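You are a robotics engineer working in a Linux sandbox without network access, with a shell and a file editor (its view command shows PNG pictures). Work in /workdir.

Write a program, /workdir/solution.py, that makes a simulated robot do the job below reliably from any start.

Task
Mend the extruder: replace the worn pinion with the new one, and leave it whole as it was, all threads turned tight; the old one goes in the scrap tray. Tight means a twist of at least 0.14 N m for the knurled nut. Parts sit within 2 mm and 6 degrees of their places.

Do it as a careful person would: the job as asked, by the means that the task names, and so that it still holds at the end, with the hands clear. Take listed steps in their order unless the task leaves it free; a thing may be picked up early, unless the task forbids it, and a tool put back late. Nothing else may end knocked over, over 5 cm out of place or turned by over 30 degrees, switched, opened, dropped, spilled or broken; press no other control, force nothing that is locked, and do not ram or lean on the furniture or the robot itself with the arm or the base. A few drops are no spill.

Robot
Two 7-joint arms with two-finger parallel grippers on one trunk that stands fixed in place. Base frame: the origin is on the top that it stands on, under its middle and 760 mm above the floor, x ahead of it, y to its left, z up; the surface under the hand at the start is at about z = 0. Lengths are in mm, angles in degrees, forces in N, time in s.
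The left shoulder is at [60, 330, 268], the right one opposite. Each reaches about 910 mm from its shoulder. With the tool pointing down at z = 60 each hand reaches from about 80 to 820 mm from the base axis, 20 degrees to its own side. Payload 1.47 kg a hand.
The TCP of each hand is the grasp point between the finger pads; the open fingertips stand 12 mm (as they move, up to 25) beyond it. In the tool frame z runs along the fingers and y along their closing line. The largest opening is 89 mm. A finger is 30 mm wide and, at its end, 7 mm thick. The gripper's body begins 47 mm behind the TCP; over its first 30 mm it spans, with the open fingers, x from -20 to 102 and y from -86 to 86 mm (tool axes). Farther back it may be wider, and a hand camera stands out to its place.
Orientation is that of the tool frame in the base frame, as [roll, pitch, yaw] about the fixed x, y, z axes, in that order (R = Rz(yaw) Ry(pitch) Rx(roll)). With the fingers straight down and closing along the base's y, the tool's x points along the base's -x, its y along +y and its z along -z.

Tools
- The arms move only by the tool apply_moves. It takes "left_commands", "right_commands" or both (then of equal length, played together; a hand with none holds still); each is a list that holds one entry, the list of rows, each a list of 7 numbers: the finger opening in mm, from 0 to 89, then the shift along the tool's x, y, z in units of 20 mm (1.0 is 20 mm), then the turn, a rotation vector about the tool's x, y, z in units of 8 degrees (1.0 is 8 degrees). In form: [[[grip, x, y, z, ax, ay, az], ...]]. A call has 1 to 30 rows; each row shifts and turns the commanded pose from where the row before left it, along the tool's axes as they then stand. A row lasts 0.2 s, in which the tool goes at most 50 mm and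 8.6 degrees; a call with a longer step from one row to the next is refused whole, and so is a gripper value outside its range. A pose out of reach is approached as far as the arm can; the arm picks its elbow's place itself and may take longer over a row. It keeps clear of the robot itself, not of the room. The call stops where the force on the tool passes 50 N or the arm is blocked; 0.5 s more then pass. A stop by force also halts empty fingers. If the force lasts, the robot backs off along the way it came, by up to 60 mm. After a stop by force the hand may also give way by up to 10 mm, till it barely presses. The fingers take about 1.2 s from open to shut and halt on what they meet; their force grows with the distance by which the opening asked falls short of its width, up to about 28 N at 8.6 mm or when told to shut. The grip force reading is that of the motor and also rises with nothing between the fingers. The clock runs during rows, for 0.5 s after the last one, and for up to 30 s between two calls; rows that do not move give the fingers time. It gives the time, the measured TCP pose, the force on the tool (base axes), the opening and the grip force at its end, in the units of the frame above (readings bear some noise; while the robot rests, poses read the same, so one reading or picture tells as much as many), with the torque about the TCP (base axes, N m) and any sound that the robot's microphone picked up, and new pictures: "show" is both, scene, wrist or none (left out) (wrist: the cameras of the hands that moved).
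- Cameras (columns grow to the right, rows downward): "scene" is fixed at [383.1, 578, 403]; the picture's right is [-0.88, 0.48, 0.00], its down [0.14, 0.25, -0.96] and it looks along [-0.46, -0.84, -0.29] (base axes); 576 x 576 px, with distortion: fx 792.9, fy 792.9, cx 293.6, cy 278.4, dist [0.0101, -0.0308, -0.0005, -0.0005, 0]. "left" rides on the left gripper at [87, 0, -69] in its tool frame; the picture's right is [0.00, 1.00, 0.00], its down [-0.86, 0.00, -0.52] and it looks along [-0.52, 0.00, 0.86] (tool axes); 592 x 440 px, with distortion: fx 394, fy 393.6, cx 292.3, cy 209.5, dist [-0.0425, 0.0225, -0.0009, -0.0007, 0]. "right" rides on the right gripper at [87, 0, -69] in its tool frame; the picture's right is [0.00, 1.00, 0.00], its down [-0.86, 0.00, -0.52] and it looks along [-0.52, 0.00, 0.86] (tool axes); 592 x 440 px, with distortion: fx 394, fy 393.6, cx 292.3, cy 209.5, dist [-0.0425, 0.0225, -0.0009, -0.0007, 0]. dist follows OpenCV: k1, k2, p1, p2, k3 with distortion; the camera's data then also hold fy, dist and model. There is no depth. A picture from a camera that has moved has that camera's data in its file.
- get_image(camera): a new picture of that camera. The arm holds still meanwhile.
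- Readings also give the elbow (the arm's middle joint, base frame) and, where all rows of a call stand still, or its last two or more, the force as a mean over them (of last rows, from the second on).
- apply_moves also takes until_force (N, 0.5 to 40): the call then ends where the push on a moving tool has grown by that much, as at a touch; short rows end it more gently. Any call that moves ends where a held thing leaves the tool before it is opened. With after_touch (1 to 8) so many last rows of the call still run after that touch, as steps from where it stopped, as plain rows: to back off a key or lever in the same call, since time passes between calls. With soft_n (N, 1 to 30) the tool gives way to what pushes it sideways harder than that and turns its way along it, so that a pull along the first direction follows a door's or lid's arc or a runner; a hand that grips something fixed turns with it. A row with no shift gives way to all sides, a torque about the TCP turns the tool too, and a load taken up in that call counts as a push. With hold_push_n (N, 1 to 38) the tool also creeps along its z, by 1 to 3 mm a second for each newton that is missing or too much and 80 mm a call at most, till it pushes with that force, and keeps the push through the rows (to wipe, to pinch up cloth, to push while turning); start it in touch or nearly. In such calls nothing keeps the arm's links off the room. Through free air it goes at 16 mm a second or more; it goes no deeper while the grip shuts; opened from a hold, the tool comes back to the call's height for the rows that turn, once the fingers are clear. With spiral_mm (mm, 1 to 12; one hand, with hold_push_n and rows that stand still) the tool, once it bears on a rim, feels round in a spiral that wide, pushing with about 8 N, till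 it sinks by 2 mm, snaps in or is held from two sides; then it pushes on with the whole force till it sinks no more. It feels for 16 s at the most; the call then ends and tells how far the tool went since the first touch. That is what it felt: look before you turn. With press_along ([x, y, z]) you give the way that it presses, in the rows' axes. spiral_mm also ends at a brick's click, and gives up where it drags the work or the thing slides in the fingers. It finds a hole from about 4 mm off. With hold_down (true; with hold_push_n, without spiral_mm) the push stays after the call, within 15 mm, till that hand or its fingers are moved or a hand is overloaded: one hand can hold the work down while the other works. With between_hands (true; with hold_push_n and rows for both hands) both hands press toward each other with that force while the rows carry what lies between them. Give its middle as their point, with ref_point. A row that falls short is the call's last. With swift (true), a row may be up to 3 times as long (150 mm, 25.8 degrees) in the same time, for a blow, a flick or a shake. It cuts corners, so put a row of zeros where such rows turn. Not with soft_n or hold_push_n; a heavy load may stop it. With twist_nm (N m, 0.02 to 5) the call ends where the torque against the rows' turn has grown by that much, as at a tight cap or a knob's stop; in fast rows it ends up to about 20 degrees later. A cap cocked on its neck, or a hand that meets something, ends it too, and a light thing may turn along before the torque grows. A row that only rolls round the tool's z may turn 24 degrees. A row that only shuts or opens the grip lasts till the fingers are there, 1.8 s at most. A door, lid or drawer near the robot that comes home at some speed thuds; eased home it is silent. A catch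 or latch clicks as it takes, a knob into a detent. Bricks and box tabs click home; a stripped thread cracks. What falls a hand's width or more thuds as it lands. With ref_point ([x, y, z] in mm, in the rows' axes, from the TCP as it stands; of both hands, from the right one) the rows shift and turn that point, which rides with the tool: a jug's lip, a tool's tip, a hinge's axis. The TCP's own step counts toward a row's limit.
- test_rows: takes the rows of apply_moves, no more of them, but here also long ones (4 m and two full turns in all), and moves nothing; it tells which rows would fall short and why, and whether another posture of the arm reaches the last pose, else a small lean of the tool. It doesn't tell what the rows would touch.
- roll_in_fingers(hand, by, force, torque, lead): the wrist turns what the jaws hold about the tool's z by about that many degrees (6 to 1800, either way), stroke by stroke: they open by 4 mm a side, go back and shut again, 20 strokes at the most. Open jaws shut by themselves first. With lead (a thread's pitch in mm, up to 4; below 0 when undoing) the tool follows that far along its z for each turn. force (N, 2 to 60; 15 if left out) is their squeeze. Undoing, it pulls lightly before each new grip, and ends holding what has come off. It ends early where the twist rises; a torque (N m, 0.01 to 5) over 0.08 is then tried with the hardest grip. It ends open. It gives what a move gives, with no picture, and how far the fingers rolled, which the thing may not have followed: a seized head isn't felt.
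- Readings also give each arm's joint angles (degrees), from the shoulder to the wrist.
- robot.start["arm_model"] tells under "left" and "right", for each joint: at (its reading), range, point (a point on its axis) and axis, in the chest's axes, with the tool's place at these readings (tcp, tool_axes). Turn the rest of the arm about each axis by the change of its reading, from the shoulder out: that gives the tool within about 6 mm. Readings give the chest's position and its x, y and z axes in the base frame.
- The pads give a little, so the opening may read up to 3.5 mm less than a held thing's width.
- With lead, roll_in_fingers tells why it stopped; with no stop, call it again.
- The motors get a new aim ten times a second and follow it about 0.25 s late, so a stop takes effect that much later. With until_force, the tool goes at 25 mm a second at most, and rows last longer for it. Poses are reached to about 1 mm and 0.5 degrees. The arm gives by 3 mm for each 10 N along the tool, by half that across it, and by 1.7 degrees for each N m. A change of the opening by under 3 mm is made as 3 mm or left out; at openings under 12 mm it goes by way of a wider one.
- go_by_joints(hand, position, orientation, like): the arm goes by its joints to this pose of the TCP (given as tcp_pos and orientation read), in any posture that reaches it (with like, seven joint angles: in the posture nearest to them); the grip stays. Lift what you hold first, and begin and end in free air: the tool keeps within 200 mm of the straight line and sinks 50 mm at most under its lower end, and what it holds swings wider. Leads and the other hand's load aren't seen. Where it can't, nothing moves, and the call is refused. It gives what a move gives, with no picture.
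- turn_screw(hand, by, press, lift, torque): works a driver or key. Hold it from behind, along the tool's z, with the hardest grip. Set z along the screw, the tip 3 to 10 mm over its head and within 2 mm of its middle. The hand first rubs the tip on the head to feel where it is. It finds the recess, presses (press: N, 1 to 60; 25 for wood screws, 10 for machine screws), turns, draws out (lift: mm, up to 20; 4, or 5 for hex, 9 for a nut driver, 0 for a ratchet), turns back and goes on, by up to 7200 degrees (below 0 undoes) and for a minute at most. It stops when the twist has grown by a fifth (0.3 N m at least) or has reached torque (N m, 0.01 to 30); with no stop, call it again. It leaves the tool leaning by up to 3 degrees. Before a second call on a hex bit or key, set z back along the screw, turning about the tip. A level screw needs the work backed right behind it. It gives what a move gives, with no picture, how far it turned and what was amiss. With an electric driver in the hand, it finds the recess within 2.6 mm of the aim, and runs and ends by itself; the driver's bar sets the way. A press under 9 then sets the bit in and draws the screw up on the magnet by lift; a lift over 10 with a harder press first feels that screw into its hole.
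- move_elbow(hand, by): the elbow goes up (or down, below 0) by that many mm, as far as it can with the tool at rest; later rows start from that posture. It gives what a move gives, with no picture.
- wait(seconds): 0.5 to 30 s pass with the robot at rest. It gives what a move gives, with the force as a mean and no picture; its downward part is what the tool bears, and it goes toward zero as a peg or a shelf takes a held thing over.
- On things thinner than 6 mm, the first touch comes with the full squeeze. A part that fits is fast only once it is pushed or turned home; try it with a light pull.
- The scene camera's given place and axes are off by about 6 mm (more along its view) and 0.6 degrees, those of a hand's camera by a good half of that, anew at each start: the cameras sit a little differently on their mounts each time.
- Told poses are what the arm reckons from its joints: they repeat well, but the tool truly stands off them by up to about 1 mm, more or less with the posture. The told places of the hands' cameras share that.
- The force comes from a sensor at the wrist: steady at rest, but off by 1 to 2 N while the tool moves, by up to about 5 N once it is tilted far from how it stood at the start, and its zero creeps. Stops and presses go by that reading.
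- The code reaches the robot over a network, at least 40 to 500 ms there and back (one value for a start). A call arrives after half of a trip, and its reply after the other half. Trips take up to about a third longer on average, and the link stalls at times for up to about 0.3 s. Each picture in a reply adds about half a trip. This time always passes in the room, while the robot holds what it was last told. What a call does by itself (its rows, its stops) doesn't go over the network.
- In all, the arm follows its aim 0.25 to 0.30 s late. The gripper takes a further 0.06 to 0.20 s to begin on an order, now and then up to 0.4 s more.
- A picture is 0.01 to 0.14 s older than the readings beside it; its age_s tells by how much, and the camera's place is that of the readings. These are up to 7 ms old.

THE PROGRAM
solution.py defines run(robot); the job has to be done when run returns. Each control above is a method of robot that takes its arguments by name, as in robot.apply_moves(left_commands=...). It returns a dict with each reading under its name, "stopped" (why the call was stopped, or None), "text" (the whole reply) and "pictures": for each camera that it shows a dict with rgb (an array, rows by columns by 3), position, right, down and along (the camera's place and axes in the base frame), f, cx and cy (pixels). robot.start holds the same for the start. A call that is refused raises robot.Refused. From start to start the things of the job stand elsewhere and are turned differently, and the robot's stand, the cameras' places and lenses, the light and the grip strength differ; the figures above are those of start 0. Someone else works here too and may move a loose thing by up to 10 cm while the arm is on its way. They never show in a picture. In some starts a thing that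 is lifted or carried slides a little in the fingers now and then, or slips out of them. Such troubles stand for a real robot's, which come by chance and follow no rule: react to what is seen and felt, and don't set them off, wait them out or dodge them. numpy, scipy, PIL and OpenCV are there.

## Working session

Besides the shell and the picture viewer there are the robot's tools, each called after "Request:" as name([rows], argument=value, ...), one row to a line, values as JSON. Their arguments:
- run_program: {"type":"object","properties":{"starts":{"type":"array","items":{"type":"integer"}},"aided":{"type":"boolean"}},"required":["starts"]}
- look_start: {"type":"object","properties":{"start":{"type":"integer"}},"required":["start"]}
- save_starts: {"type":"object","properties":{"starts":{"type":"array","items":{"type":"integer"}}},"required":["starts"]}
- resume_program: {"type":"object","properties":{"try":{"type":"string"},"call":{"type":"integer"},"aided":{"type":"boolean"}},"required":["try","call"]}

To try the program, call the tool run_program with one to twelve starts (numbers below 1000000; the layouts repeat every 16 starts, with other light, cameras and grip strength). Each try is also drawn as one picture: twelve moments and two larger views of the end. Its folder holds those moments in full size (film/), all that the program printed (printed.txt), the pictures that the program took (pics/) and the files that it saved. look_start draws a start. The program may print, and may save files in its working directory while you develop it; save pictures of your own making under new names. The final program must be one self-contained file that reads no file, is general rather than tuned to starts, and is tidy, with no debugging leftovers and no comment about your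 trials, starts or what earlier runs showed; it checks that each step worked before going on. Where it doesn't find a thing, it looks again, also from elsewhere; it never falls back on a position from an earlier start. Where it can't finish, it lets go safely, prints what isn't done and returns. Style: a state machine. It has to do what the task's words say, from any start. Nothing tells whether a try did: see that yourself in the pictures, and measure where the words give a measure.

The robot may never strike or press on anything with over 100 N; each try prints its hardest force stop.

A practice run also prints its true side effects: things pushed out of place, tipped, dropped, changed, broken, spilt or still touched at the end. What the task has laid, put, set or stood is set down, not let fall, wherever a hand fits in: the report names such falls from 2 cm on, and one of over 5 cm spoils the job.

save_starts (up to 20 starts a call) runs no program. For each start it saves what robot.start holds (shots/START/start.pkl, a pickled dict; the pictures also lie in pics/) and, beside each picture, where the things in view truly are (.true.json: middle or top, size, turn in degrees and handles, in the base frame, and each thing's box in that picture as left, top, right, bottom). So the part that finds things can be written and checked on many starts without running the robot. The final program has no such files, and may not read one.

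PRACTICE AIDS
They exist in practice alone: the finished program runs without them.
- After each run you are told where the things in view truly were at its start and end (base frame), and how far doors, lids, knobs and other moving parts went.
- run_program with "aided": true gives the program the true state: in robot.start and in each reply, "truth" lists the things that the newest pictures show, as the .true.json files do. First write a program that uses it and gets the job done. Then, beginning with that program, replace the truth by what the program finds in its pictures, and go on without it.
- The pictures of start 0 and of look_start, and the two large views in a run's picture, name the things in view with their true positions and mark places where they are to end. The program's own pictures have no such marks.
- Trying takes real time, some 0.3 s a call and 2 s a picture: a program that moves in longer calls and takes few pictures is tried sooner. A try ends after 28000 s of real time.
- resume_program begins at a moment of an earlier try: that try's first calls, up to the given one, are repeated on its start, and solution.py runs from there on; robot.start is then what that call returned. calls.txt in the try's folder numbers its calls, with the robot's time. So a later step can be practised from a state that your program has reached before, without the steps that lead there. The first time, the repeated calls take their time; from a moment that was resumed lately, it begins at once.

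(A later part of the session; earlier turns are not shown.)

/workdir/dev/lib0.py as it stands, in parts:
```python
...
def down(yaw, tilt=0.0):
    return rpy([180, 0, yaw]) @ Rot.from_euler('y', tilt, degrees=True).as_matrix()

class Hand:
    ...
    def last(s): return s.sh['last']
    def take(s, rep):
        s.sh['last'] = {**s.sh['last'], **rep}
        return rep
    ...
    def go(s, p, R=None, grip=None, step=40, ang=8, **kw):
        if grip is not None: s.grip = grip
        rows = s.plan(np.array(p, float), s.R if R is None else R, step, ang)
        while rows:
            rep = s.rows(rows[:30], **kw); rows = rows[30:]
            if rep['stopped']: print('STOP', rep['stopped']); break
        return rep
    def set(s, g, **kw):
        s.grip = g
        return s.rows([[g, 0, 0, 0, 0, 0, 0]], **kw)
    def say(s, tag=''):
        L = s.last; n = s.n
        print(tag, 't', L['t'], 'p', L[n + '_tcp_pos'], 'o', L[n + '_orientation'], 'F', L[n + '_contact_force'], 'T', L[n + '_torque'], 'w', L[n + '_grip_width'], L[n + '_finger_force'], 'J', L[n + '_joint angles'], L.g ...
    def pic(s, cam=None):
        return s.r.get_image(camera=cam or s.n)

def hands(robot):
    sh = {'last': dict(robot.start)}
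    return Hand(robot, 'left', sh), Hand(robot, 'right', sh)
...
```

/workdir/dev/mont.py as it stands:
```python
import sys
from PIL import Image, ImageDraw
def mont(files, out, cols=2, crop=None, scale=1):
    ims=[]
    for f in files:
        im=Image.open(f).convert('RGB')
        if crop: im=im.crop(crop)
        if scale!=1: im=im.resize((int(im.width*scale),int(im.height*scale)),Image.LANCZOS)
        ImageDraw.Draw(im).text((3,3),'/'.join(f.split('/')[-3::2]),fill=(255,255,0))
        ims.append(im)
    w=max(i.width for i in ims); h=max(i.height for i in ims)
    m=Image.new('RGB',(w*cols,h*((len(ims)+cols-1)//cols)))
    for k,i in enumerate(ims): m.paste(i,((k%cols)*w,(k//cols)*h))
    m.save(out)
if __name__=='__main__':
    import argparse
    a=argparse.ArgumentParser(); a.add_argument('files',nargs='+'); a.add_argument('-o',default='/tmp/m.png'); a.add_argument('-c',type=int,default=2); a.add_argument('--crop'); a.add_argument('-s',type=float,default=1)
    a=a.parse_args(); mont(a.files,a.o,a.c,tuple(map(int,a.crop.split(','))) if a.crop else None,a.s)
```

Request:
run_program(starts=[0], aided=true)

```text
start 0: the program ran to its end; ended at 87 s after 25 calls; force stops 0; side effects: none; picture: runs/004_start0/film.png
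truly, at the start (base frame, mm): pinion middle [199.0, -37.0, 9.0], turned 158.0 degrees; extruder cover middle [132.0, -73.0, 72.0], turned -90.0 degrees; knurled nut middle [132.0, -43.0, 83.0], turned -90.0 degrees; knurled nut middle [132.0, -103.0, 83.0], turned -90.0 degrees; bench power supply power switch middle [398.0, -350.0, 64.0], turned to -12.0 degrees (shut -12.0, open 12.0); reflow hot plate start button middle [411.0, -508.0, 23.0], slid to -0.0 (shut 0.0, open 3.0); reflow hot plate power switch middle [410.0, -542.0, 22.0], turned to -12.0 degrees (shut -12.0, open 12.0); blinker board middle [300.0, -480.0, 4.0], turned -102.0 degrees; wire reel middle [370.0, -580.0, 14.0], turned -90.0 degrees; small monitor power switch middle [565.0, 95.0, 109.0], turned to -12.0 degrees (shut -12.0, open 12.0); red test lead middle [361.0, -371.0, 15.0]; red banana plug middle [343.0, -330.0, 33.0], turned -90.0 degrees; sensor board middle [235.0, -460.0, 4.0], turned -85.0 degrees; reflow hot plate middle [490.0, -490.0, 32.0], turned -90.0 degrees; bench power supply volts dial middle [394.0, -288.0, 62.0], turned to 0.0 degrees (shut 0.0, open 270.0); bench power supply middle [481.0, -310.0, 75.0], turned -90.0 degrees
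truly, at the end (base frame, mm): pinion middle [199.0, -37.0, 9.0], turned 158.0 degrees; extruder cover middle [132.0, -73.0, 72.0], turned -90.0 degrees; knurled nut middle [132.0, -43.0, 83.0], turned -90.0 degrees; knurled nut middle [132.0, -103.0, 83.0], turned -90.0 degrees; test cradle clamp middle [300.0, -243.0, 87.0], turned to 105.0 degrees (shut 0.0, open 105.0); small monitor middle [565.0, 305.0, 160.0], turned -90.0 degrees; lithium cell middle [311.0, -141.0, 9.0], turned -85.0 degrees; bench power supply volts dial middle [394.0, -288.0, 62.0], turned to 0.0 degrees (shut 0.0, open 270.0); lithium cell middle [248.0, -131.0, 9.0], turned -85.0 degrees; soldering station power switch middle [310.0, 146.0, 59.0], turned to -12.0 degrees (shut -12.0, open 12.0); soldering station middle [374.0, 190.0, 45.0], turned -90.0 degrees; cell charger test button middle [440.0, -175.0, 38.0], slid to -0.0 (shut 0.0, open 3.0); flux brush middle [215.0, -210.0, 10.0], turned -90.0 degrees; black banana plug middle [343.0, -290.0, 33.0], turned -90.0 degrees; black test lead middle [362.0, -249.0, 15.0]; small monitor power switch middle [565.0, 95.0, 109.0], turned to -12.0 degrees (shut -12.0, open 12.0)
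truly, parts that move: bench power supply power switch turns from -12 (shut) to 12 (open) degrees: -12 at the start, -12 to -12 on the way, -12 at the end; reflow hot plate start button slides from 0 (shut) to 3 (open) mm: -0 at the start, -0 to -0 on the way, -0 at the end; reflow hot plate power switch turns from -12 (shut) to 12 (open) degrees: -12 at the start, -12 to -12 on the way, -12 at the end; small monitor power switch turns from -12 (shut) to 12 (open) degrees: -12 at the start, -12 to -12 on the way, -12 at the end; bench power supply volts dial turns from 0 (shut) to 270 (open) degrees: 0 at the start, 0 to 0 on the way, 0 at the end; soldering station power switch turns from -12 (shut) to 12 (open) degrees: -12 at the start, -12 to -12 on the way, -12 at the end; test cradle clamp turns from 0 (shut) to 105 (open) degrees: 105 at the start, 105 to 105 on the way, 105 at the end; cell charger test button slides from 0 (shut) to 3 (open) mm: -0 at the start, -0 to -0 on the way, -0 at the end
0]
right_orientation: [180.0, 0.1, 133.6]
right_contact_force: [0.0, 0.2, 0.1]
right_torque: [-0.03, -0.01, 0.01]
right_grip_width: 22.0
right_finger_force: 0.1
right_joint angles: [-99.2, -109.4, 23.0, 124.7, 58.9, 154.5, 175.4]
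right_elbow: [127.2, -45.0, 216.1]
right joints allow a turn about the tool's z of: [0.0, -20.0]
chest position: [-0.0, 0.1, 267.9]
chest axes: [[1.0, 0.0, 0.0], [0.0, 1.0, 0.0], [0.0, 0.0, 1.0]]
 t 78.0 p [296.9, -148.2, 296.0] o [180.0, 0.1, 133.6] F [0.1, 0.3, 0.2] T [-0.04, 0.0, 0.01] w 22.0 0.1 J [-99.2, -109.4, 23.0, 124.7, 58.9, 154.5, 175.4] 
 t 79.6 p [296.7, -148.1, 295.7] o [180.0, 0.1, 133.6] F [-0.2, -0.1, 0.3] T [0.03, -0.04, 0.01] w 34.1 0.0 J [-99.2, -109.4, 23.0, 124.8, 58.9, 154.5, 175.4] 
[([132.0, -43.0, 83.0], -90.0, 0), ([132.0, -103.0, 83.0], -90.0, 0)]
 t 81.0 p [296.7, -148.1, 295.7] o [180.0, 0.1, 133.6] F [0.1, 0.0, 0.3] T [0.01, 0.0, 0.01] w 34.1 0.0 J [-99.2, -109.4, 23.0, 124.8, 58.9, 154.5, 175.4] 
 t 82.0 p [296.7, -148.1, 295.7] o [180.0, 0.1, 133.6] F [-0.2, 0.1, 0.2] T [0.0, -0.04, 0.01] w 34.1 0.0 J [-99.2, -109.4, 23.0, 124.8, 58.9, 154.5, 175.4] 
 t 83.9 p [296.7, -148.1, 295.6] o [180.0, 0.1, 133.6] F [-0.4, -0.4, 0.2] T [0.06, -0.06, 0.01] w 0.0 21.8 J [-99.2, -109.5, 23.0, 124.8, 58.9, 154.5, 175.4] 
t: 86.7
left_tcp_pos: [379.7, 199.4, 340.3]
left_orientation: [-180.0, 0.0, 180.0]
left_contact_force: [0.0, -0.3, -0.1]
left_mean force: [0.0, -0.28, -0.02]
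left_torque: [0.05, -0.01, 0.01]
left_grip_width: 88.9
left_finger_force: 0.0
left_joint angles: [25.5, -25.9, -2.6, 123.3, -1.1, 82.5, -156.6]
left_elbow: [-12.0, 367.0, 555.0]
right_tcp_pos: [296.7, -148.1, 295.6]
right_orientation: [180.0, 0.1, 133.6]
right_contact_force: [0.0, -0.1, 0.3]
right_mean force: [-0.05, -0.13, 0.29]
right_torque: [0.03, -0.01, 0.01]
right_grip_width: 0.0
right_finger_force: 21.6
right_joint angles: [-99.2, -109.5, 23.0, 124.8, 58.9, 154.5, 175.4]
right_elbow: [127.2, -45.0, 216.1]
chest position: [-0.0, 0.1, 267.9]
chest axes: [[1.0, 0.0, 0.0], [0.0, 1.0, 0.0], [0.0, 0.0, 1.0]]
fingers rolled: 0.0
strokes: 0
stopped: the jaws are shut, and hold nothing
{'stopped': 'the jaws are shut, and hold nothing', 't': 86.7, 'fingers rolled': 0.0, 'strokes': 0}
 t 86.7 p [296.7, -148.1, 295.6] o [180.0, 0.1, 133.6] F [0.0, -0.1, 0.3] T [0.03, -0.01, 0.01] w 0.0 21.6 J [-99.2, -109.5, 23.0, 124.8, 58.9, 154.5, 175.4] the jaws are shut, and hold nothing
[([132.0, -43.0, 83.0], -90.0, 0), ([132.0, -103.0, 83.0], -90.0, 0)]
```

```bash
cd /workdir; head -c 3000 runs/004_start0/printed.txt
```

```text
L t 2.3 p [379.4, 199.9, 340.1] o [-179.9, 0.1, 180.0] F [0.1, -0.3, -0.1] T [0.03, 0.01, 0.01] w 88.9 0.1 J [25.5, -26.0, -2.6, 123.4, -1.1, 82.5, -156.7] 
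 t 5.8 p [300.3, -149.4, 300.1] o [-179.8, 0.3, 135.1] F [0.0, 0.0, 0.0] T [0.02, -0.02, 0.01] w 88.9 0.1 J [-97.8, -107.9, 24.3, 124.1, 59.1, 152.6, 175.3] 
 t 6.8 p [296.9, -148.6, 297.2] o [180.0, 0.1, 133.6] F [-0.1, 0.0, 0.1] T [0.0, -0.02, 0.01] w 88.9 0.1 J [-99.3, -109.2, 22.9, 124.6, 58.8, 154.4, 175.4] 
 t 7.8 p [296.8, -148.4, 297.2] o [180.0, 0.1, 133.6] F [-0.1, 0.1, 0.0] T [-0.01, -0.03, 0.02] w 45.5 1.3 J [-99.2, -109.2, 22.9, 124.5, 58.8, 154.4, 175.4] 
 t 8.8 p [296.9, -148.2, 296.0] o [180.0, 0.1, 133.6] F [0.1, 0.1, 0.3] T [0.0, 0.0, 0.01] w 22.0 0.1 J [-99.2, -109.4, 23.0, 124.7, 58.9, 154.5, 175.4] 
 t 77.0 p [296.9, -148.2, 296.0] o [180.0, 0.1, 133.6] F [0.0, 0.2, 0.1] T [-0.03, -0.01, 0.01] w 22.0 0.1 J [-99.2, -109.4, 23.0, 124.7, 58.9, 154.5, 175.4] 
t: 77.0
left_tcp_pos: [379.7, 199.4, 340.3]
left_orientation: [-180.0, 0.0, 180.0]
left_contact_force: [0.0, -0.3, 0.0]
left_torque: [0.04, -0.01, 0.0]
left_grip_width: 88.9
left_finger_force: 0.1
left_joint angles: [25.5, -25.9, -2.6, 123.3, -1.1, 82.5, -156.6]
left_elbow: [-12.0, 367.0, 555.0]
right_tcp_pos: [296.9, -148.2, 296.0]
right_orientation: [180.0, 0.1, 133.6]
right_contact_force: [0.0, 0.2, 0.1]
right_torque: [-0.03, -0.01, 0.01]
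right_grip_width: 22.0
right_finger_force: 0.1
right_joint angles: [-99.2, -109.4, 23.0, 124.7, 58.9, 154.5, 175.4]
right_elbow: [127.2, -45.0, 216.1]
right joints allow a turn about the tool's z of: [0.0, -20.0]
chest position: [-0.0, 0.1, 267.9]
chest axes: [[1.0, 0.0, 0.0], [0.0, 1.0, 0.0], [0.0, 0.0, 1.0]]
 t 78.0 p [296.9, -148.2, 296.0] o [180.0, 0.1, 133.6] F [0.1, 0.3, 0.2] T [-0.04, 0.0, 0.01] w 22.0 0.1 J [-99.2, -109.4, 23.0, 124.7, 58.9, 154.5, 175.4] 
 t 79.6 p [296.7, -148.1, 295.7] o [180.0, 0.1, 133.6] F [-0.2, -0.1, 0.3] T [0.03, -0.04, 0.01] w 34.1 0.0 J [-99.2, -109.4, 23.0, 124.8, 58.9, 154.5, 175.4] 
[([132.0, -43.0, 83.0], -90.0, 0), ([132.0, -103.0, 83.0], -90.0, 0)]
 t 81.0 p [296.7, -148.1, 295.7] o [180.0, 0.1, 133.6] F [0.1, 0.0, 0.3] T [0.01, 0.0, 0.01] w 34.1 0.0 J [-99.2, -109.4, 23.0, 124.8, 58.9, 154.5, 175.4] 
 t 82.0 p [296.7, -148.1, 295.7] o [180.0, 0.1, 133.6] F [-0.2, 0.1, 0.2] T [0.0, -0.04, 0.01] w 34.1 0.0 J [-99.2, -109.4, 23.0, 124.8, 58.9, 154.5, 175.4] 
 t 83.9 p [296.7, -148.1, 295.6] o [180.0, 0.1, 133.6] F [-0.4, -0.4, 0.2] T [0.06, -0.06, 0.01] w 0.0 21.8 J [-99.2, -109.5, 23.0, 124.8, 58.9, 154.5, 175.4] 
t: 86.7
left_tcp_pos: [379.7, 199.4, 340.3]
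left_orientation: [-180.0, 0.0, 180.0]
left_contact_force: [0.0, -0.3, -0.1]
left_mean force: [0.0, -0.28, -0.02]
left_torque: [0.05, -0.01, 0.01]
left_grip_width: 88.9
left_finger_force: 0.0
left_joint angles: [25.5, -25.9, -2.6, 123.3, -1.1, 82.5, -156.6]
left_elbow: [-12.0, 367.0, 555.0]
right_tcp_pos: [296.7, -148.1, 295.6]
right_orientation: [180.0, 0.1, 133.6]
right_contact_force: [0.
```

View /workdir/runs/004_start0/film.png

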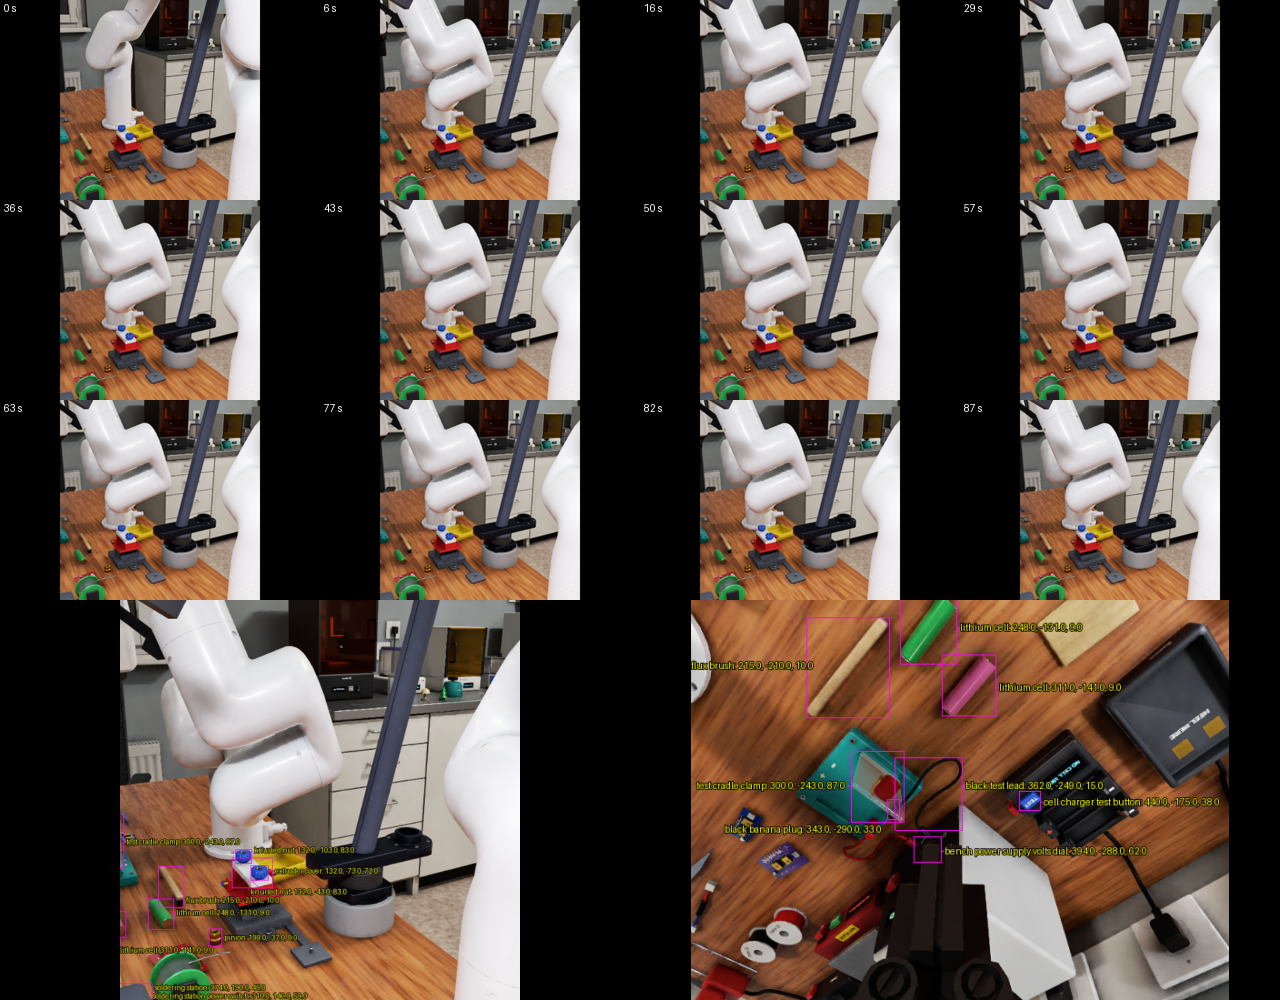

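```bash
cd /workdir; cat >> dev/lib0.py <<'EOF'

class Kin:
    def __init__(s, start, name):
        m = start['arm_model'][name]
        s.at = np.radians(m['at']); s.pt = np.array(m['point']) + start['chest position']; s.ax = np.array(m['axis'], float)
        s.ax /= np.linalg.norm(s.ax, axis=1)[:, None]
        s.tcp = np.array(m['tcp']) + start['chest position']; s.Rt = np.array(m['tool_axes']).T
        s.lo, s.hi = np.radians(m['range']).T
        s.sign = 1 if name == 'right' else -1
    def fk(s, q):
        R = np.eye(3); t = np.zeros(3); P = []; A = []
        for i in range(7):
            P.append(R @ s.pt[i] + t); A.append(R @ s.ax[i])
            Ri = Rot.from_rotvec(s.ax[i] * (q[i] - s.at[i])).as_matrix()
            t = R @ (s.pt[i] - Ri @ s.pt[i]) + t; R = R @ Ri
        return R @ s.tcp + t, R @ s.Rt, np.array(P), np.array(A)
    def ik(s, p, R):
        d = p - 150 * R[:, 2] - s.pt[0]
        b = np.arctan2(d[1], d[0]); yaw = np.arctan2(R[1, 0], R[0, 0])
        q = np.array([s.sign * b, -0.5, 0, 2.4, 0, 1.1, s.sign * ((b - yaw + np.pi) % (2 * np.pi) - np.pi)])
        for _ in range(60):
            p1, R1, P, A = s.fk(q)
            e = np.r_[(p - p1) / 200, Rot.from_matrix(R @ R1.T).as_rotvec()]
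            J = np.vstack([np.cross(A, p1 - P).T / 200, A.T]); J[:, 2] = 0
            dq = J.T @ np.linalg.solve(J @ J.T + 1e-4 * np.eye(6), e)
            q = q + dq * min(1, 0.3 / max(np.abs(dq).max(), 1e-9))
            if np.abs(e).max() < 1e-3: break
        return np.degrees(q), np.abs(e).max() < 1e-2

def jgo(h, p, R):
    q, ok = Kin(h.r.start, h.n).ik(np.array(p, float), R)
    return h.take(h.r.go_by_joints(hand=h.n, position=[float(v) for v in p], orientation=Rot.from_matrix(R).as_euler('xyz', degrees=True).tolist(), like=q.tolist()))
def extra(rep): return {k: v for k, v in rep.items() if k not in ('text', 'truth', 'pictures') and not k.startswith(('left', 'right', 'chest'))}
def parts(rep): return [(t['name'][:9], t['centre'], t['yaw'], t['tilt']) for t in rep.get('truth', []) if any(k in t['name'] for k in ('knurled', 'pinion', 'cover', 'idler'))]
EOF
python3 - <<'EOF'
import pickle
exec(open('dev/lib0.py').read())
st=pickle.load(open('shots/0/start.pkl','rb'))
for n in ('right','left'):
  k=Kin(st,n)
  for p,y in [((132,-23,100),90),((132,-153,100),90),((132,-123,70),90),((132,57,100),90),((132,-23,100),0),((18,-184,40),0),((47,-60,30),0),((53,137,30),0),((95,189,30),0),((245,-65,30),0),((200,0,300),0)]:
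    q,ok=k.ik(np.array(p,float),down(y)); print(n,p,y,q,ok,k.fk(np.radians(q))[2][3])
EOF
cat > dev/e2.py <<'EOF'
def run(robot):
    L, R = hands(robot)
    L.go([380, 200, 340]); L.say('L')
    jgo(R, [260, -150, 300], down(45)); R.say()
    R.go([205, -100, 120], down(0), grip=22); R.say()
    R.go([205, -100, 40]); R.say()
    rep = R.go([205, -100, 15], step=1, until_force=3); R.say(); print(extra(rep))
    R.go([205, -100, 160]); R.say()
    R.go([132, -43, 160], down(90), grip=34); R.say(); print(parts(R.pic()))
    R.go([132, -43, 103]); R.say()
    R.go([132, -43, 103]); R.say(); R.pic()
    R.set(0); R.say(); R.pic()
    for i in range(6):
        rep = R.take(robot.roll_in_fingers(hand='right', by=-360, force=40, lead=-1.0)); print(extra(rep)); R.say()
        print(parts(R.pic()))
        if R.last['right_finger_force'] > 3: break
EOF
cat dev/lib0.py dev/e2.py > solution.py
```

```text
right (132, -23, 100) 90 [ 76.8  -17.35   0.   158.16   0.    39.18 -13.2 ] True [  51.43 -366.16  563.23]
right (132, -153, 100) 90 [ 67.86 -55.2    0.   179.94  -0.    55.25 -22.14] True [ -19.41 -524.96  478.27]
right (132, -123, 70) 90 [ 70.82 -36.58   0.   177.65   0.    38.92 -19.18] True [  16.44 -454.96  534.5 ]
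right (132, 57, 100) 90 [ 79.46  -2.31   0.   143.02   0.    39.28 -10.54] True [  67.38 -289.87  562.78]
right (132, -23, 100) 0 [ 76.8  -17.35   0.   158.16  -0.    39.19  76.8 ] True [  51.44 -366.13  563.24]
right (18, -184, 40) 0 [106.06 -62.04   0.   192.8   -0.    49.23 106.07] True [ 124.74 -554.93  451.7 ]
right (47, -60, 30) 0 [ 92.76 -11.24   0.   169.3   -0.    21.93  92.76] True [  60.2  -335.47  565.52]
right (53, 137, 30) 0 [ 90.86  19.06   0.   129.3   -0.    31.64  90.86] True [  57.75 -184.59  527.69]
right (95, 189, 30) 0 [ 86.14  26.64   0.   116.92  -0.    36.44  86.14] True [  71.92 -151.98  506.25]
right (245, -65, 30) 0 [ 55.08  -1.87   0.   159.07  -0.    22.79  55.08] True [  84.54 -294.64  562.46]
right (200, 0, 300) 0 [ 67.01 -23.49   0.   128.    -0.01  75.48  67.01] True [  33.16 -393.01  557.57]
left (132, -23, 100) 90 [ 78.48  -8.3    0.   149.57   0.    38.73 168.47] True [ 61.91 320.64 565.5 ]
left (132, -153, 100) 90 [ 81.53  13.53   0.   122.71  -0.    43.76 171.52] True [ 77.62 211.79 540.58]
left (132, -123, 70) 90 [ 80.97  12.38   0.   130.45  -0.    37.17 170.97] True [ 77.9  217.37 542.91]
left (132, 57, 100) 90 [ 75.24 -24.88   0.   164.17   0.    40.71 165.23] True [ 40.7  403.27 555.88]
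left (132, -23, 100) 0 [ 78.47  -8.31   0.   149.58   0.    38.73  78.46] True [ 61.9 320.7 565.5]
left (18, -184, 40) 0 [ 94.67  24.75   0.   117.9   -0.    37.35  94.66] True [ 46.14 160.26 512.08]
left (47, -60, 30) 0 [ 91.9    8.27   0.   145.66   0.    26.08  91.89] True [ 56.87 236.02 550.39]
left (53, 137, 30) 0 [ 92.07 -31.83   0.   184.28   0.01  27.55  92.05] True [ 63.94 439.96 544.62]
left (95, 189, 30) 0 [ 76.05 -63.1    0.   194.9    0.01  48.2   76.03] True [  2.68 560.71 447.33]
left (245, -65, 30) 0 [ 64.9   14.76   0.   136.03  -0.    29.21  64.89] True [113.22 216.49 537.94]
left (200, 0, 300) 0 [ 67.   -23.45   0.   127.97   0.    75.48  67.  ] True [ 33.24 393.1  557.69]
```

Request:
run_program(starts=[0], aided=true)

```text
start 0: the program ran to its end; ended at 223 s after 25 calls; force stops 0; side effects: none; picture: runs/005_start0/film.png
truly, at the start (base frame, mm): pinion middle [199.0, -37.0, 9.0], turned 158.0 degrees; extruder cover middle [132.0, -73.0, 72.0], turned -90.0 degrees; knurled nut middle [132.0, -43.0, 83.0], turned -90.0 degrees; knurled nut middle [132.0, -103.0, 83.0], turned -90.0 degrees; bench power supply power switch middle [398.0, -350.0, 64.0], turned to -12.0 degrees (shut -12.0, open 12.0); reflow hot plate start button middle [411.0, -508.0, 23.0], slid to -0.0 (shut 0.0, open 3.0); reflow hot plate power switch middle [410.0, -542.0, 22.0], turned to -12.0 degrees (shut -12.0, open 12.0); blinker board middle [300.0, -480.0, 4.0], turned -102.0 degrees; wire reel middle [370.0, -580.0, 14.0], turned -90.0 degrees; small monitor power switch middle [565.0, 95.0, 109.0], turned to -12.0 degrees (shut -12.0, open 12.0); red test lead middle [361.0, -371.0, 15.0]; red banana plug middle [343.0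, -330.0, 33.0], turned -90.0 degrees; sensor board middle [235.0, -460.0, 4.0], turned -85.0 degrees; reflow hot plate middle [490.0, -490.0, 32.0], turned -90.0 degrees; bench power supply volts dial middle [394.0, -288.0, 62.0], turned to 0.0 degrees (shut 0.0, open 270.0); bench power supply middle [481.0, -310.0, 75.0], turned -90.0 degrees
truly, at the end (base frame, mm): pinion middle [199.0, -37.0, 9.0], turned 158.0 degrees; extruder cover middle [132.0, -73.0, 72.0], turned -90.0 degrees; knurled nut middle [132.0, -43.0, 88.0], turned -96.0 degrees; knurled nut middle [132.0, -103.0, 83.0], turned -90.0 degrees; extruder body middle [132.0, -73.0, 45.0], turned -90.0 degrees; driver board middle [255.0, -10.0, 4.0], turned -82.0 degrees; lithium cell middle [248.0, -131.0, 9.0], turned -85.0 degrees; scrap tray middle [51.0, -197.0, 11.0], turned -80.0 degrees; flux brush middle [215.0, -210.0, 10.0], turned -90.0 degrees; solder reel middle [262.0, 90.0, 36.0], turned -90.0 degrees; lithium cell middle [311.0, -141.0, 9.0], turned -85.0 degrees; plywood tag middle [345.0, -20.0, 3.0], turned -96.0 degrees; test cradle clamp middle [300.0, -243.0, 87.0], turned to 105.0 degrees (shut 0.0, open 105.0); soldering station power switch middle [310.0, 146.0, 59.0], turned to -12.0 degrees (shut -12.0, open 12.0); small monitor middle [565.0, 305.0, 160.0], turned -90.0 degrees; soldering station middle [374.0, 190.0, 45.0], turned -90.0 degrees
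truly, parts that move: bench power supply power switch turns from -12 (shut) to 12 (open) degrees: -12 at the start, -12 to -12 on the way, -12 at the end; reflow hot plate start button slides from 0 (shut) to 3 (open) mm: -0 at the start, -0 to -0 on the way, -0 at the end; reflow hot plate power switch turns from -12 (shut) to 12 (open) degrees: -12 at the start, -12 to -12 on the way, -12 at the end; small monitor power switch turns from -12 (shut) to 12 (open) degrees: -12 at the start, -12 to -12 on the way, -12 at the end; bench power supply volts dial turns from 0 (shut) to 270 (open) degrees: 0 at the start, 0 to 0 on the way, 0 at the end; soldering station power switch turns from -12 (shut) to 12 (open) degrees: -12 at the start, -12 to -12 on the way, -12 at the end; test cradle clamp turns from 0 (shut) to 105 (open) degrees: 105 at the start, 105 to 105 on the way, 105 at the end

{'stopped': None, 't': 49.0, 'fingers rolled': -360.0, 'strokes': 3}
 t 49.0 p [132.8, -42.4, 104.9] o [-179.4, -0.3, -90.0] F [-0.2, 0.1, 0.4] T [-0.01, -0.03, 0.0] w 32.8 0.0 J [115.3, -28.7, -42.2, 160.0, -27.7, 45.7, -173.0] 
[('pinion', [199.0, -37.0, 9.0], 158.0, 0), ('extruder ', [132.0, -73.0, 72.0], -89.0, 0), ('knurled n', [132.0, -43.0, 84.0], -91.0, 0), ('knurled n', [133.0, -103.0, 83.0], -89.0, 0)]
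{'stopped': None, 't': 83.5, 'fingers rolled': -360.0, 'strokes': 3}
 t 83.5 p [131.8, -42.6, 106.8] o [-179.2, -0.1, -89.6] F [-0.2, 0.1, 0.0] T [0.0, -0.04, 0.0] w 32.8 0.0 J [115.3, -29.2, -41.9, 160.0, -28.1, 46.1, -172.8] 
[('pinion', [199.0, -37.0, 9.0], 158.0, 0), ('extruder ', [132.0, -73.0, 72.0], -89.0, 0), ('knurled n', [131.0, -43.0, 85.0], -90.0, 0), ('knurled n', [133.0, -103.0, 83.0], -89.0, 0)]
{'stopped': None, 't': 118.1, 'fingers rolled': -360.0, 'strokes': 3}
 t 118.1 p [131.6, -42.0, 108.5] o [-179.5, 0.0, -89.4] F [-0.1, 0.0, 0.1] T [-0.01, -0.03, 0.01] w 32.8 0.0 J [114.4, -29.1, -40.9, 160.0, -27.0, 46.0, -173.9] 
[('pinion', [199.0, -37.0, 9.0], 158.0, 0), ('extruder ', [132.0, -73.0, 72.0], -89.0, 0), ('knurled n', [131.0, -43.0, 85.0], -90.0, 0), ('knurled n', [133.0, -103.0, 83.0], -89.0, 0)]
{'stopped': None, 't': 153.2, 'fingers rolled': -360.0, 'strokes': 3}
 t 153.2 p [132.2, -42.4, 110.6] o [180.0, 0.5, -89.0] F [-0.3, 0.0, -0.1] T [-0.01, -0.03, 0.0] w 32.8 0.0 J [117.1, -31.5, -44.3, 159.9, -29.7, 47.2, -172.7] 
[('pinion', [199.0, -37.0, 9.0], 158.0, 0), ('extruder ', [132.0, -73.0, 72.0], -89.0, 0), ('knurled n', [132.0, -43.0, 86.0], -92.0, 0), ('knurled n', [132.0, -103.0, 83.0], -89.0, 0)]
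{'stopped': None, 't': 188.1, 'fingers rolled': -360.0, 'strokes': 3}
 t 188.1 p [132.2, -42.5, 112.3] o [-179.9, 0.4, -88.9] F [-0.5, 0.1, -0.2] T [-0.02, -0.07, 0.0] w 34.1 0.0 J [116.6, -31.4, -43.6, 159.7, -29.1, 47.5, -173.1] 
[('pinion', [199.0, -37.0, 9.0], 158.0, 0), ('extruder ', [132.0, -73.0, 72.0], -89.0, 0), ('knurled n', [132.0, -43.0, 87.0], -94.0, 0), ('knurled n', [132.0, -103.0, 83.0], -89.0, 0)]
{'stopped': None, 't': 222.9, 'fingers rolled': -360.0, 'strokes': 3}
 t 222.9 p [133.2, -42.8, 114.3] o [-179.8, 0.3, -88.8] F [0.2, 0.2, 0.3] T [-0.04, 0.03, 0.01] w 33.7 0.0 J [118.3, -32.7, -45.3, 159.5, -30.9, 48.8, -171.9] 
[('pinion', [199.0, -37.0, 9.0], 158.0, 0), ('extruder ', [132.0, -73.0, 72.0], -90.0, 0), ('knurled n', [132.0, -43.0, 88.0], -96.0, 0), ('knurled n', [132.0, -103.0, 83.0], -90.0, 0)]
```

```bash
cd /workdir; head -n 14 runs/005_start0/printed.txt | cut -c1-250; ls runs/005_start0/pics/*right.png; python3 dev/mont.py $(ls runs/005_start0/pics/*right.png | grep -v 000_ | sed -n '1p;2p;3p;9p')
```

```text
L t 2.3 p [379.4, 199.9, 340.1] o [-179.9, 0.1, 180.0] F [0.1, -0.3, -0.1] T [0.03, 0.01, 0.01] w 88.9 0.1 J [25.5, -26.0, -2.6, 123.4, -1.1, 82.5, -156.7] 
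 t 6.0 p [260.2, -150.1, 299.6] o [-179.9, 0.2, 45.0] F [0.0, -0.1, -0.1] T [0.03, 0.0, 0.01] w 88.9 0.0 J [40.9, -41.9, 0.7, 140.5, 0.6, 81.6, -3.7] 
 t 8.0 p [205.6, -99.4, 120.2] o [179.9, -0.3, 0.2] F [-0.5, 0.2, 0.0] T [-0.02, -0.08, 0.0] w 22.0 0.1 J [36.2, -33.2, 23.8, 164.0, 16.9, 48.1, 44.8] 
 t 9.4 p [205.3, -99.9, 39.6] o [-180.0, -0.1, 0.3] F [0.1, 0.2, 0.0] T [-0.01, 0.0, 0.0] w 22.0 0.0 J [33.6, -15.0, 28.7, 168.6, 16.6, 25.5, 46.1] 
STOP stopped in row 17 (right hand): the force on the tool changed by as much as was asked; the commanded pose now lies on the row's line, as far along as the tool got
 t 13.6 p [205.0, -99.9, 25.5] o [-179.9, -0.2, -0.2] F [-0.2, -0.1, 0.6] T [0.01, -0.05, 0.02] w 22.0 0.0 J [32.1, -10.7, 29.9, 168.9, 14.8, 20.9, 47.9] stopped in row 17 (right hand): the force on the tool changed by as much as was asked; the comma
{'stopped': "stopped in row 17 (right hand): the force on the tool changed by as much as was asked; the commanded pose now lies on the row's line, as far along as the tool got", 't': 13.6, 'stopped in row 17 (right hand)': "the force on the tool chan
 t 15.2 p [204.5, -100.5, 159.9] o [-179.8, -0.4, -0.2] F [-0.4, 0.1, 0.0] T [0.0, -0.08, 0.01] w 22.0 0.1 J [35.7, -39.4, 22.3, 160.4, 16.3, 57.4, 44.6] 
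 t 18.4 p [131.7, -42.6, 160.0] o [-179.9, 0.1, 90.4] F [-0.1, 0.0, -0.1] T [0.01, -0.02, 0.0] w 34.1 0.1 J [60.5, -31.0, 15.3, 156.3, 9.7, 54.3, -22.4] 
[('pinion', [199.0, -37.0, 9.0], 158.0, 0), ('extruder ', [132.0, -73.0, 72.0], -90.0, 0), ('knurled n', [132.0, -43.0, 83.0], -90.0, 0), ('knurled n', [132.0, -103.0, 83.0], -90.0, 0)]
 t 20.2 p [131.7, -43.9, 102.5] o [-179.9, 0.1, 90.3] F [-0.3, 0.1, 0.1] T [-0.01, -0.05, 0.01] w 34.1 0.1 J [60.1, -23.2, 17.1, 161.5, 10.3, 41.3, -22.1] 
 t 21.2 p [132.5, -43.1, 103.6] o [-179.9, 0.0, 90.3] F [-0.3, 0.1, 0.2] T [-0.01, -0.05, 0.0] w 34.1 0.1 J [60.0, -23.1, 17.1, 161.3, 10.2, 41.4, -22.2] 
 t 23.2 p [132.4, -43.0, 103.6] o [-179.9, 0.0, 90.3] F [-0.1, 0.3, 0.2] T [-0.01, -0.02, 0.0] w 22.0 28.3 J [60.0, -23.1, 17.1, 161.3, 10.2, 41.4, -22.1] 
{'stopped': None, 't': 49.0, 'fingers rolled': -360.0, 'strokes': 3}
runs/005_start0/pics/000_right.png
runs/005_start0/pics/010_right.png
runs/005_start0/pics/014_right.png
runs/005_start0/pics/016_right.png
runs/005_start0/pics/019_right.png
runs/005_start0/pics/022_right.png
runs/005_start0/pics/025_right.png
runs/005_start0/pics/028_right.png
runs/005_start0/pics/031_right.png
runs/005_start0/pics/034_right.png
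```

View /tmp/m.png

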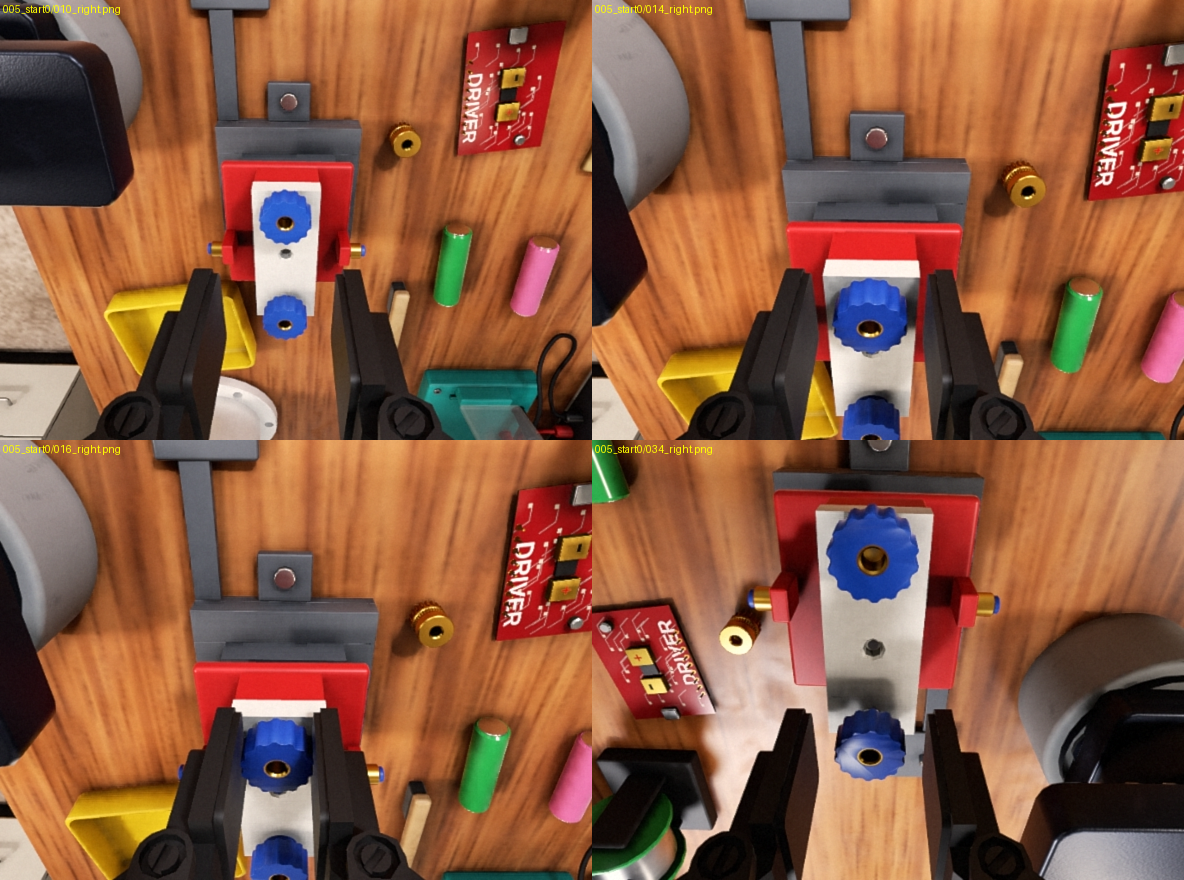

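```bash
cd /workdir; cat > dev/e3.py <<'EOF'
def run(robot):
    L, R = hands(robot)
    jgo(R, [200, -100, 200], down(90)); R.say()
    cp, cR = np.array([200., -100, 200]), down(90)
    def mv(p, Rn=None, n=None, rest=0, tag=''):
        nonlocal cp, cR
        Rn = cR if Rn is None else Rn
        p = np.array(p, float)
        rv = Rot.from_matrix(cR.T @ Rn).as_rotvec()
        n = n or int(max(1, np.ceil(np.linalg.norm(p - cp) / 30), np.ceil(np.degrees(np.linalg.norm(rv)) / 20)))
        rows = [[34, *((cR @ Rot.from_rotvec(rv * i / n).as_matrix()).T @ (p - cp) / n / 20), *(np.degrees(rv) / n / 8)] for i in range(n)]
        rows += [[34, 0, 0, 0, 0, 0, 0]] * rest
        R.rows(rows); cp, cR = p, Rn
        print(tag, R.last['t'], p, 'err', R.p - cp, np.degrees(Rot.from_matrix(R.R @ cR.T).as_rotvec()), R.last['right_joint angles'])
    mv([200, -100, 200])
    mv([132, -43, 160]); mv(cp); mv(cp); mv(cp, rest=8)
    mv([132, -43, 130]); mv(cp); mv(cp, rest=8)
    for d in ([0.3,0,0],[0.3,0,0],[0.3,0,0],[-0.3,0,0],[-0.3,0,0],[-0.3,0,0],[0,0.3,0],[0,0.3,0],[0,0.3,0],[0,-1,0],[0,-1,0],[0,0,-1],[0,0,-1],[0,0,1]):
        mv(cp + d, tag=str(d))
    for y in (-60, 120, -60, 120, -60, 120):
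        mv(cp, down(y / 2 + 15 if False else 30), tag='yaw'); mv(cp, down(y), tag='yaw'); mv(cp, rest=3)
EOF
cat dev/lib0.py dev/e3.py > solution.py
```

```text
(no output)
```

Request:
run_program(starts=[0])

```text
start 0: the program ran to its end; ended at 62 s after 41 calls; force stops 0; side effects: none; picture: runs/006_start0/film.png
truly, at the start (base frame, mm): pinion middle [199.0, -37.0, 9.0], turned 158.0 degrees; extruder cover middle [132.0, -73.0, 72.0], turned -90.0 degrees; knurled nut middle [132.0, -43.0, 83.0], turned -90.0 degrees; knurled nut middle [132.0, -103.0, 83.0], turned -90.0 degrees; bench power supply power switch middle [398.0, -350.0, 64.0], turned to -12.0 degrees (shut -12.0, open 12.0); reflow hot plate start button middle [411.0, -508.0, 23.0], slid to -0.0 (shut 0.0, open 3.0); reflow hot plate power switch middle [410.0, -542.0, 22.0], turned to -12.0 degrees (shut -12.0, open 12.0); blinker board middle [300.0, -480.0, 4.0], turned -102.0 degrees; wire reel middle [370.0, -580.0, 14.0], turned -90.0 degrees; small monitor power switch middle [565.0, 95.0, 109.0], turned to -12.0 degrees (shut -12.0, open 12.0); red test lead middle [361.0, -371.0, 15.0]; red banana plug middle [343.0, -330.0, 33.0], turned -90.0 degrees; sensor board middle [235.0, -460.0, 4.0], turned -85.0 degrees; reflow hot plate middle [490.0, -490.0, 32.0], turned -90.0 degrees; bench power supply volts dial middle [394.0, -288.0, 62.0], turned to 0.0 degrees (shut 0.0, open 270.0); bench power supply middle [481.0, -310.0, 75.0], turned -90.0 degrees
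truly, at the end (base frame, mm): pinion middle [199.0, -37.0, 9.0], turned 158.0 degrees; extruder cover middle [132.0, -73.0, 72.0], turned -90.0 degrees; knurled nut middle [132.0, -43.0, 83.0], turned -90.0 degrees; knurled nut middle [132.0, -103.0, 83.0], turned -90.0 degrees; scrap top [51.0, -197.0, 4.0], turned -80.0 degrees; extruder body middle [132.0, -73.0, 45.0], turned -90.0 degrees; driver board middle [255.0, -10.0, 4.0], turned -82.0 degrees; lithium cell middle [248.0, -131.0, 9.0], turned -85.0 degrees; scrap tray middle [51.0, -197.0, 11.0], turned -80.0 degrees; flux brush middle [215.0, -210.0, 10.0], turned -90.0 degrees; solder reel middle [262.0, 90.0, 36.0], turned -90.0 degrees; lithium cell middle [311.0, -141.0, 9.0], turned -85.0 degrees; plywood tag middle [345.0, -20.0, 3.0], turned -96.0 degrees; test cradle clamp middle [300.0, -243.0, 87.0], turned to 105.0 degrees (shut 0.0, open 105.0); soldering station power switch middle [310.0, 146.0, 59.0], turned to -12.0 degrees (shut -12.0, open 12.0); small monitor power switch middle [565.0, 95.0, 109.0], turned to -12.0 degrees (shut -12.0, open 12.0)
truly, parts that move: bench power supply power switch turns from -12 (shut) to 12 (open) degrees: -12 at the start, -12 to -12 on the way, -12 at the end; reflow hot plate start button slides from 0 (shut) to 3 (open) mm: -0 at the start, -0 to -0 on the way, -0 at the end; reflow hot plate power switch turns from -12 (shut) to 12 (open) degrees: -12 at the start, -12 to -12 on the way, -12 at the end; small monitor power switch turns from -12 (shut) to 12 (open) degrees: -12 at the start, -12 to -12 on the way, -12 at the end; bench power supply volts dial turns from 0 (shut) to 270 (open) degrees: 0 at the start, 0 to 0 on the way, 0 at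 the end; test cradle clamp turns from 0 (shut) to 105 (open) degrees: 105 at the start, 105 to 105 on the way, 105 at the end; soldering station power switch turns from -12 (shut) to 12 (open) degrees: -12 at the start, -12 to -12 on the way, -12 at the end; charger front sprung contact slides from 0 (shut) to 7 (open) mm: -0 at the start, -0 to -0 on the way, -0 at the end
32.  -44.1 130. ] err [ 0.4 -0.4  0. ] [0.1 0.3 0. ] [63.6, -27.3, 12.6, 159.6, 8.2, 47.5, -20.7]
[0, 0, -1] 28.8 [132.  -44.1 129. ] err [ 0.5  0.  -0.3] [-0.1 -0.1  0. ] [63.5, -27.0, 13.0, 159.6, 7.8, 47.2, -20.2]
[0, 0, -1] 29.8 [132.  -44.1 128. ] err [ 0.5 -0.1 -0.4] [-0.1 -0.2  0. ] [63.5, -26.9, 13.1, 159.6, 7.8, 46.9, -20.1]
[0, 0, 1] 30.9 [132.  -44.1 129. ] err [ 0.3  0.2 -0.2] [-0.1 -0.2  0. ] [63.5, -27.1, 13.0, 159.6, 7.8, 47.2, -20.1]
yaw 32.5 [132.  -44.1 129. ] err [ 0.3 -0.4 -0.6] [-0.09 -0.05 -0.3 ] [52.0, -28.9, 25.0, 159.4, 15.8, 48.4, 33.8]
yaw 34.2 [132.  -44.1 129. ] err [ 0.4  0.1 -0.1] [ 0.19 -0.12 -0.1 ] [35.8, -34.4, 41.6, 158.6, 28.4, 51.9, 113.8]
 35.9 [132.  -44.1 129. ] err [ 0.3 -0.1 -0.4] [ 0.19 -0.12  0.2 ] [35.9, -34.4, 41.5, 158.6, 28.4, 51.9, 113.5]
yaw 37.7 [132.  -44.1 129. ] err [ 0.5  0.  -0.2] [-0.05  0.09  0.2 ] [52.4, -28.8, 24.5, 159.3, 15.6, 48.4, 33.5]
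yaw 39.5 [132.  -44.1 129. ] err [ 0.7 -0.2 -0.1] [-0.01  0.22  0.4 ] [70.0, -26.7, 6.0, 159.7, 3.9, 47.0, -47.7]
 41.1 [132.  -44.1 129. ] err [ 0.5 -0.1  0.1] [-0.01  0.22  0.1 ] [69.9, -26.7, 6.1, 159.6, 4.0, 47.0, -47.5]
yaw 42.9 [132.  -44.1 129. ] err [ 0.  -0.3  0.2] [ 0.   0.  -0.1] [52.6, -28.8, 24.4, 159.3, 15.5, 48.4, 33.9]
yaw 44.7 [132.  -44.1 129. ] err [ 0.  -0.4  0. ] [ 0.19 -0.12 -0.1 ] [36.3, -34.3, 41.2, 158.7, 28.1, 51.8, 114.1]
 46.3 [132.  -44.1 129. ] err [ 0.1 -0.5  0. ] [ 0.19 -0.12  0.1 ] [36.3, -34.2, 41.1, 158.7, 28.0, 51.8, 113.8]
yaw 48.2 [132.  -44.1 129. ] err [ 0.1 -0.4  0.1] [-0.05  0.09  0.2 ] [52.8, -28.8, 24.1, 159.3, 15.3, 48.4, 33.7]
yaw 50.0 [132.  -44.1 129. ] err [-0.2 -0.4 -0.1] [-0.   0.   0.1] [68.6, -26.8, 7.7, 159.7, 4.7, 47.0, -47.8]
 51.6 [132.  -44.1 129. ] err [ 0.  -0.2  0. ] [-0.09 -0.05 -0.2 ] [68.5, -26.8, 7.8, 159.7, 4.7, 47.0, -47.6]
yaw 53.4 [132.  -44.1 129. ] err [ 0.2 -0.5 -0.3] [ 0.09  0.05 -0.1 ] [53.0, -28.8, 23.9, 159.5, 15.3, 48.1, 33.9]
yaw 55.2 [132.  -44.1 129. ] err [ 0.2 -0.1 -0.2] [ 0.04  0.14 -0.1 ] [36.4, -33.8, 40.9, 158.5, 27.7, 51.8, 114.2]
 56.9 [132.  -44.1 129. ] err [ 0.1 -0.3 -0.3] [ 0.04  0.14 -0.1 ] [36.5, -33.8, 40.8, 158.6, 27.8, 51.8, 114.2]
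yaw 58.6 [132.  -44.1 129. ] err [ 0.2 -0.2 -0.1] [-0.22 -0.01  0.4 ] [52.9, -28.5, 24.1, 159.2, 15.0, 48.4, 33.8]
yaw 60.5 [132.  -44.1 129. ] err [-0.2 -0.3 -0.1] [-0.26 -0.15  0.2 ] [68.6, -26.6, 7.8, 159.6, 4.5, 47.1, -47.6]
 62.0 [132.  -44.1 129. ] err [-0.2 -0.4 -0.1] [-0.26 -0.15 -0.1 ] [68.5, -26.6, 7.9, 159.6, 4.5, 47.2, -47.4]
```

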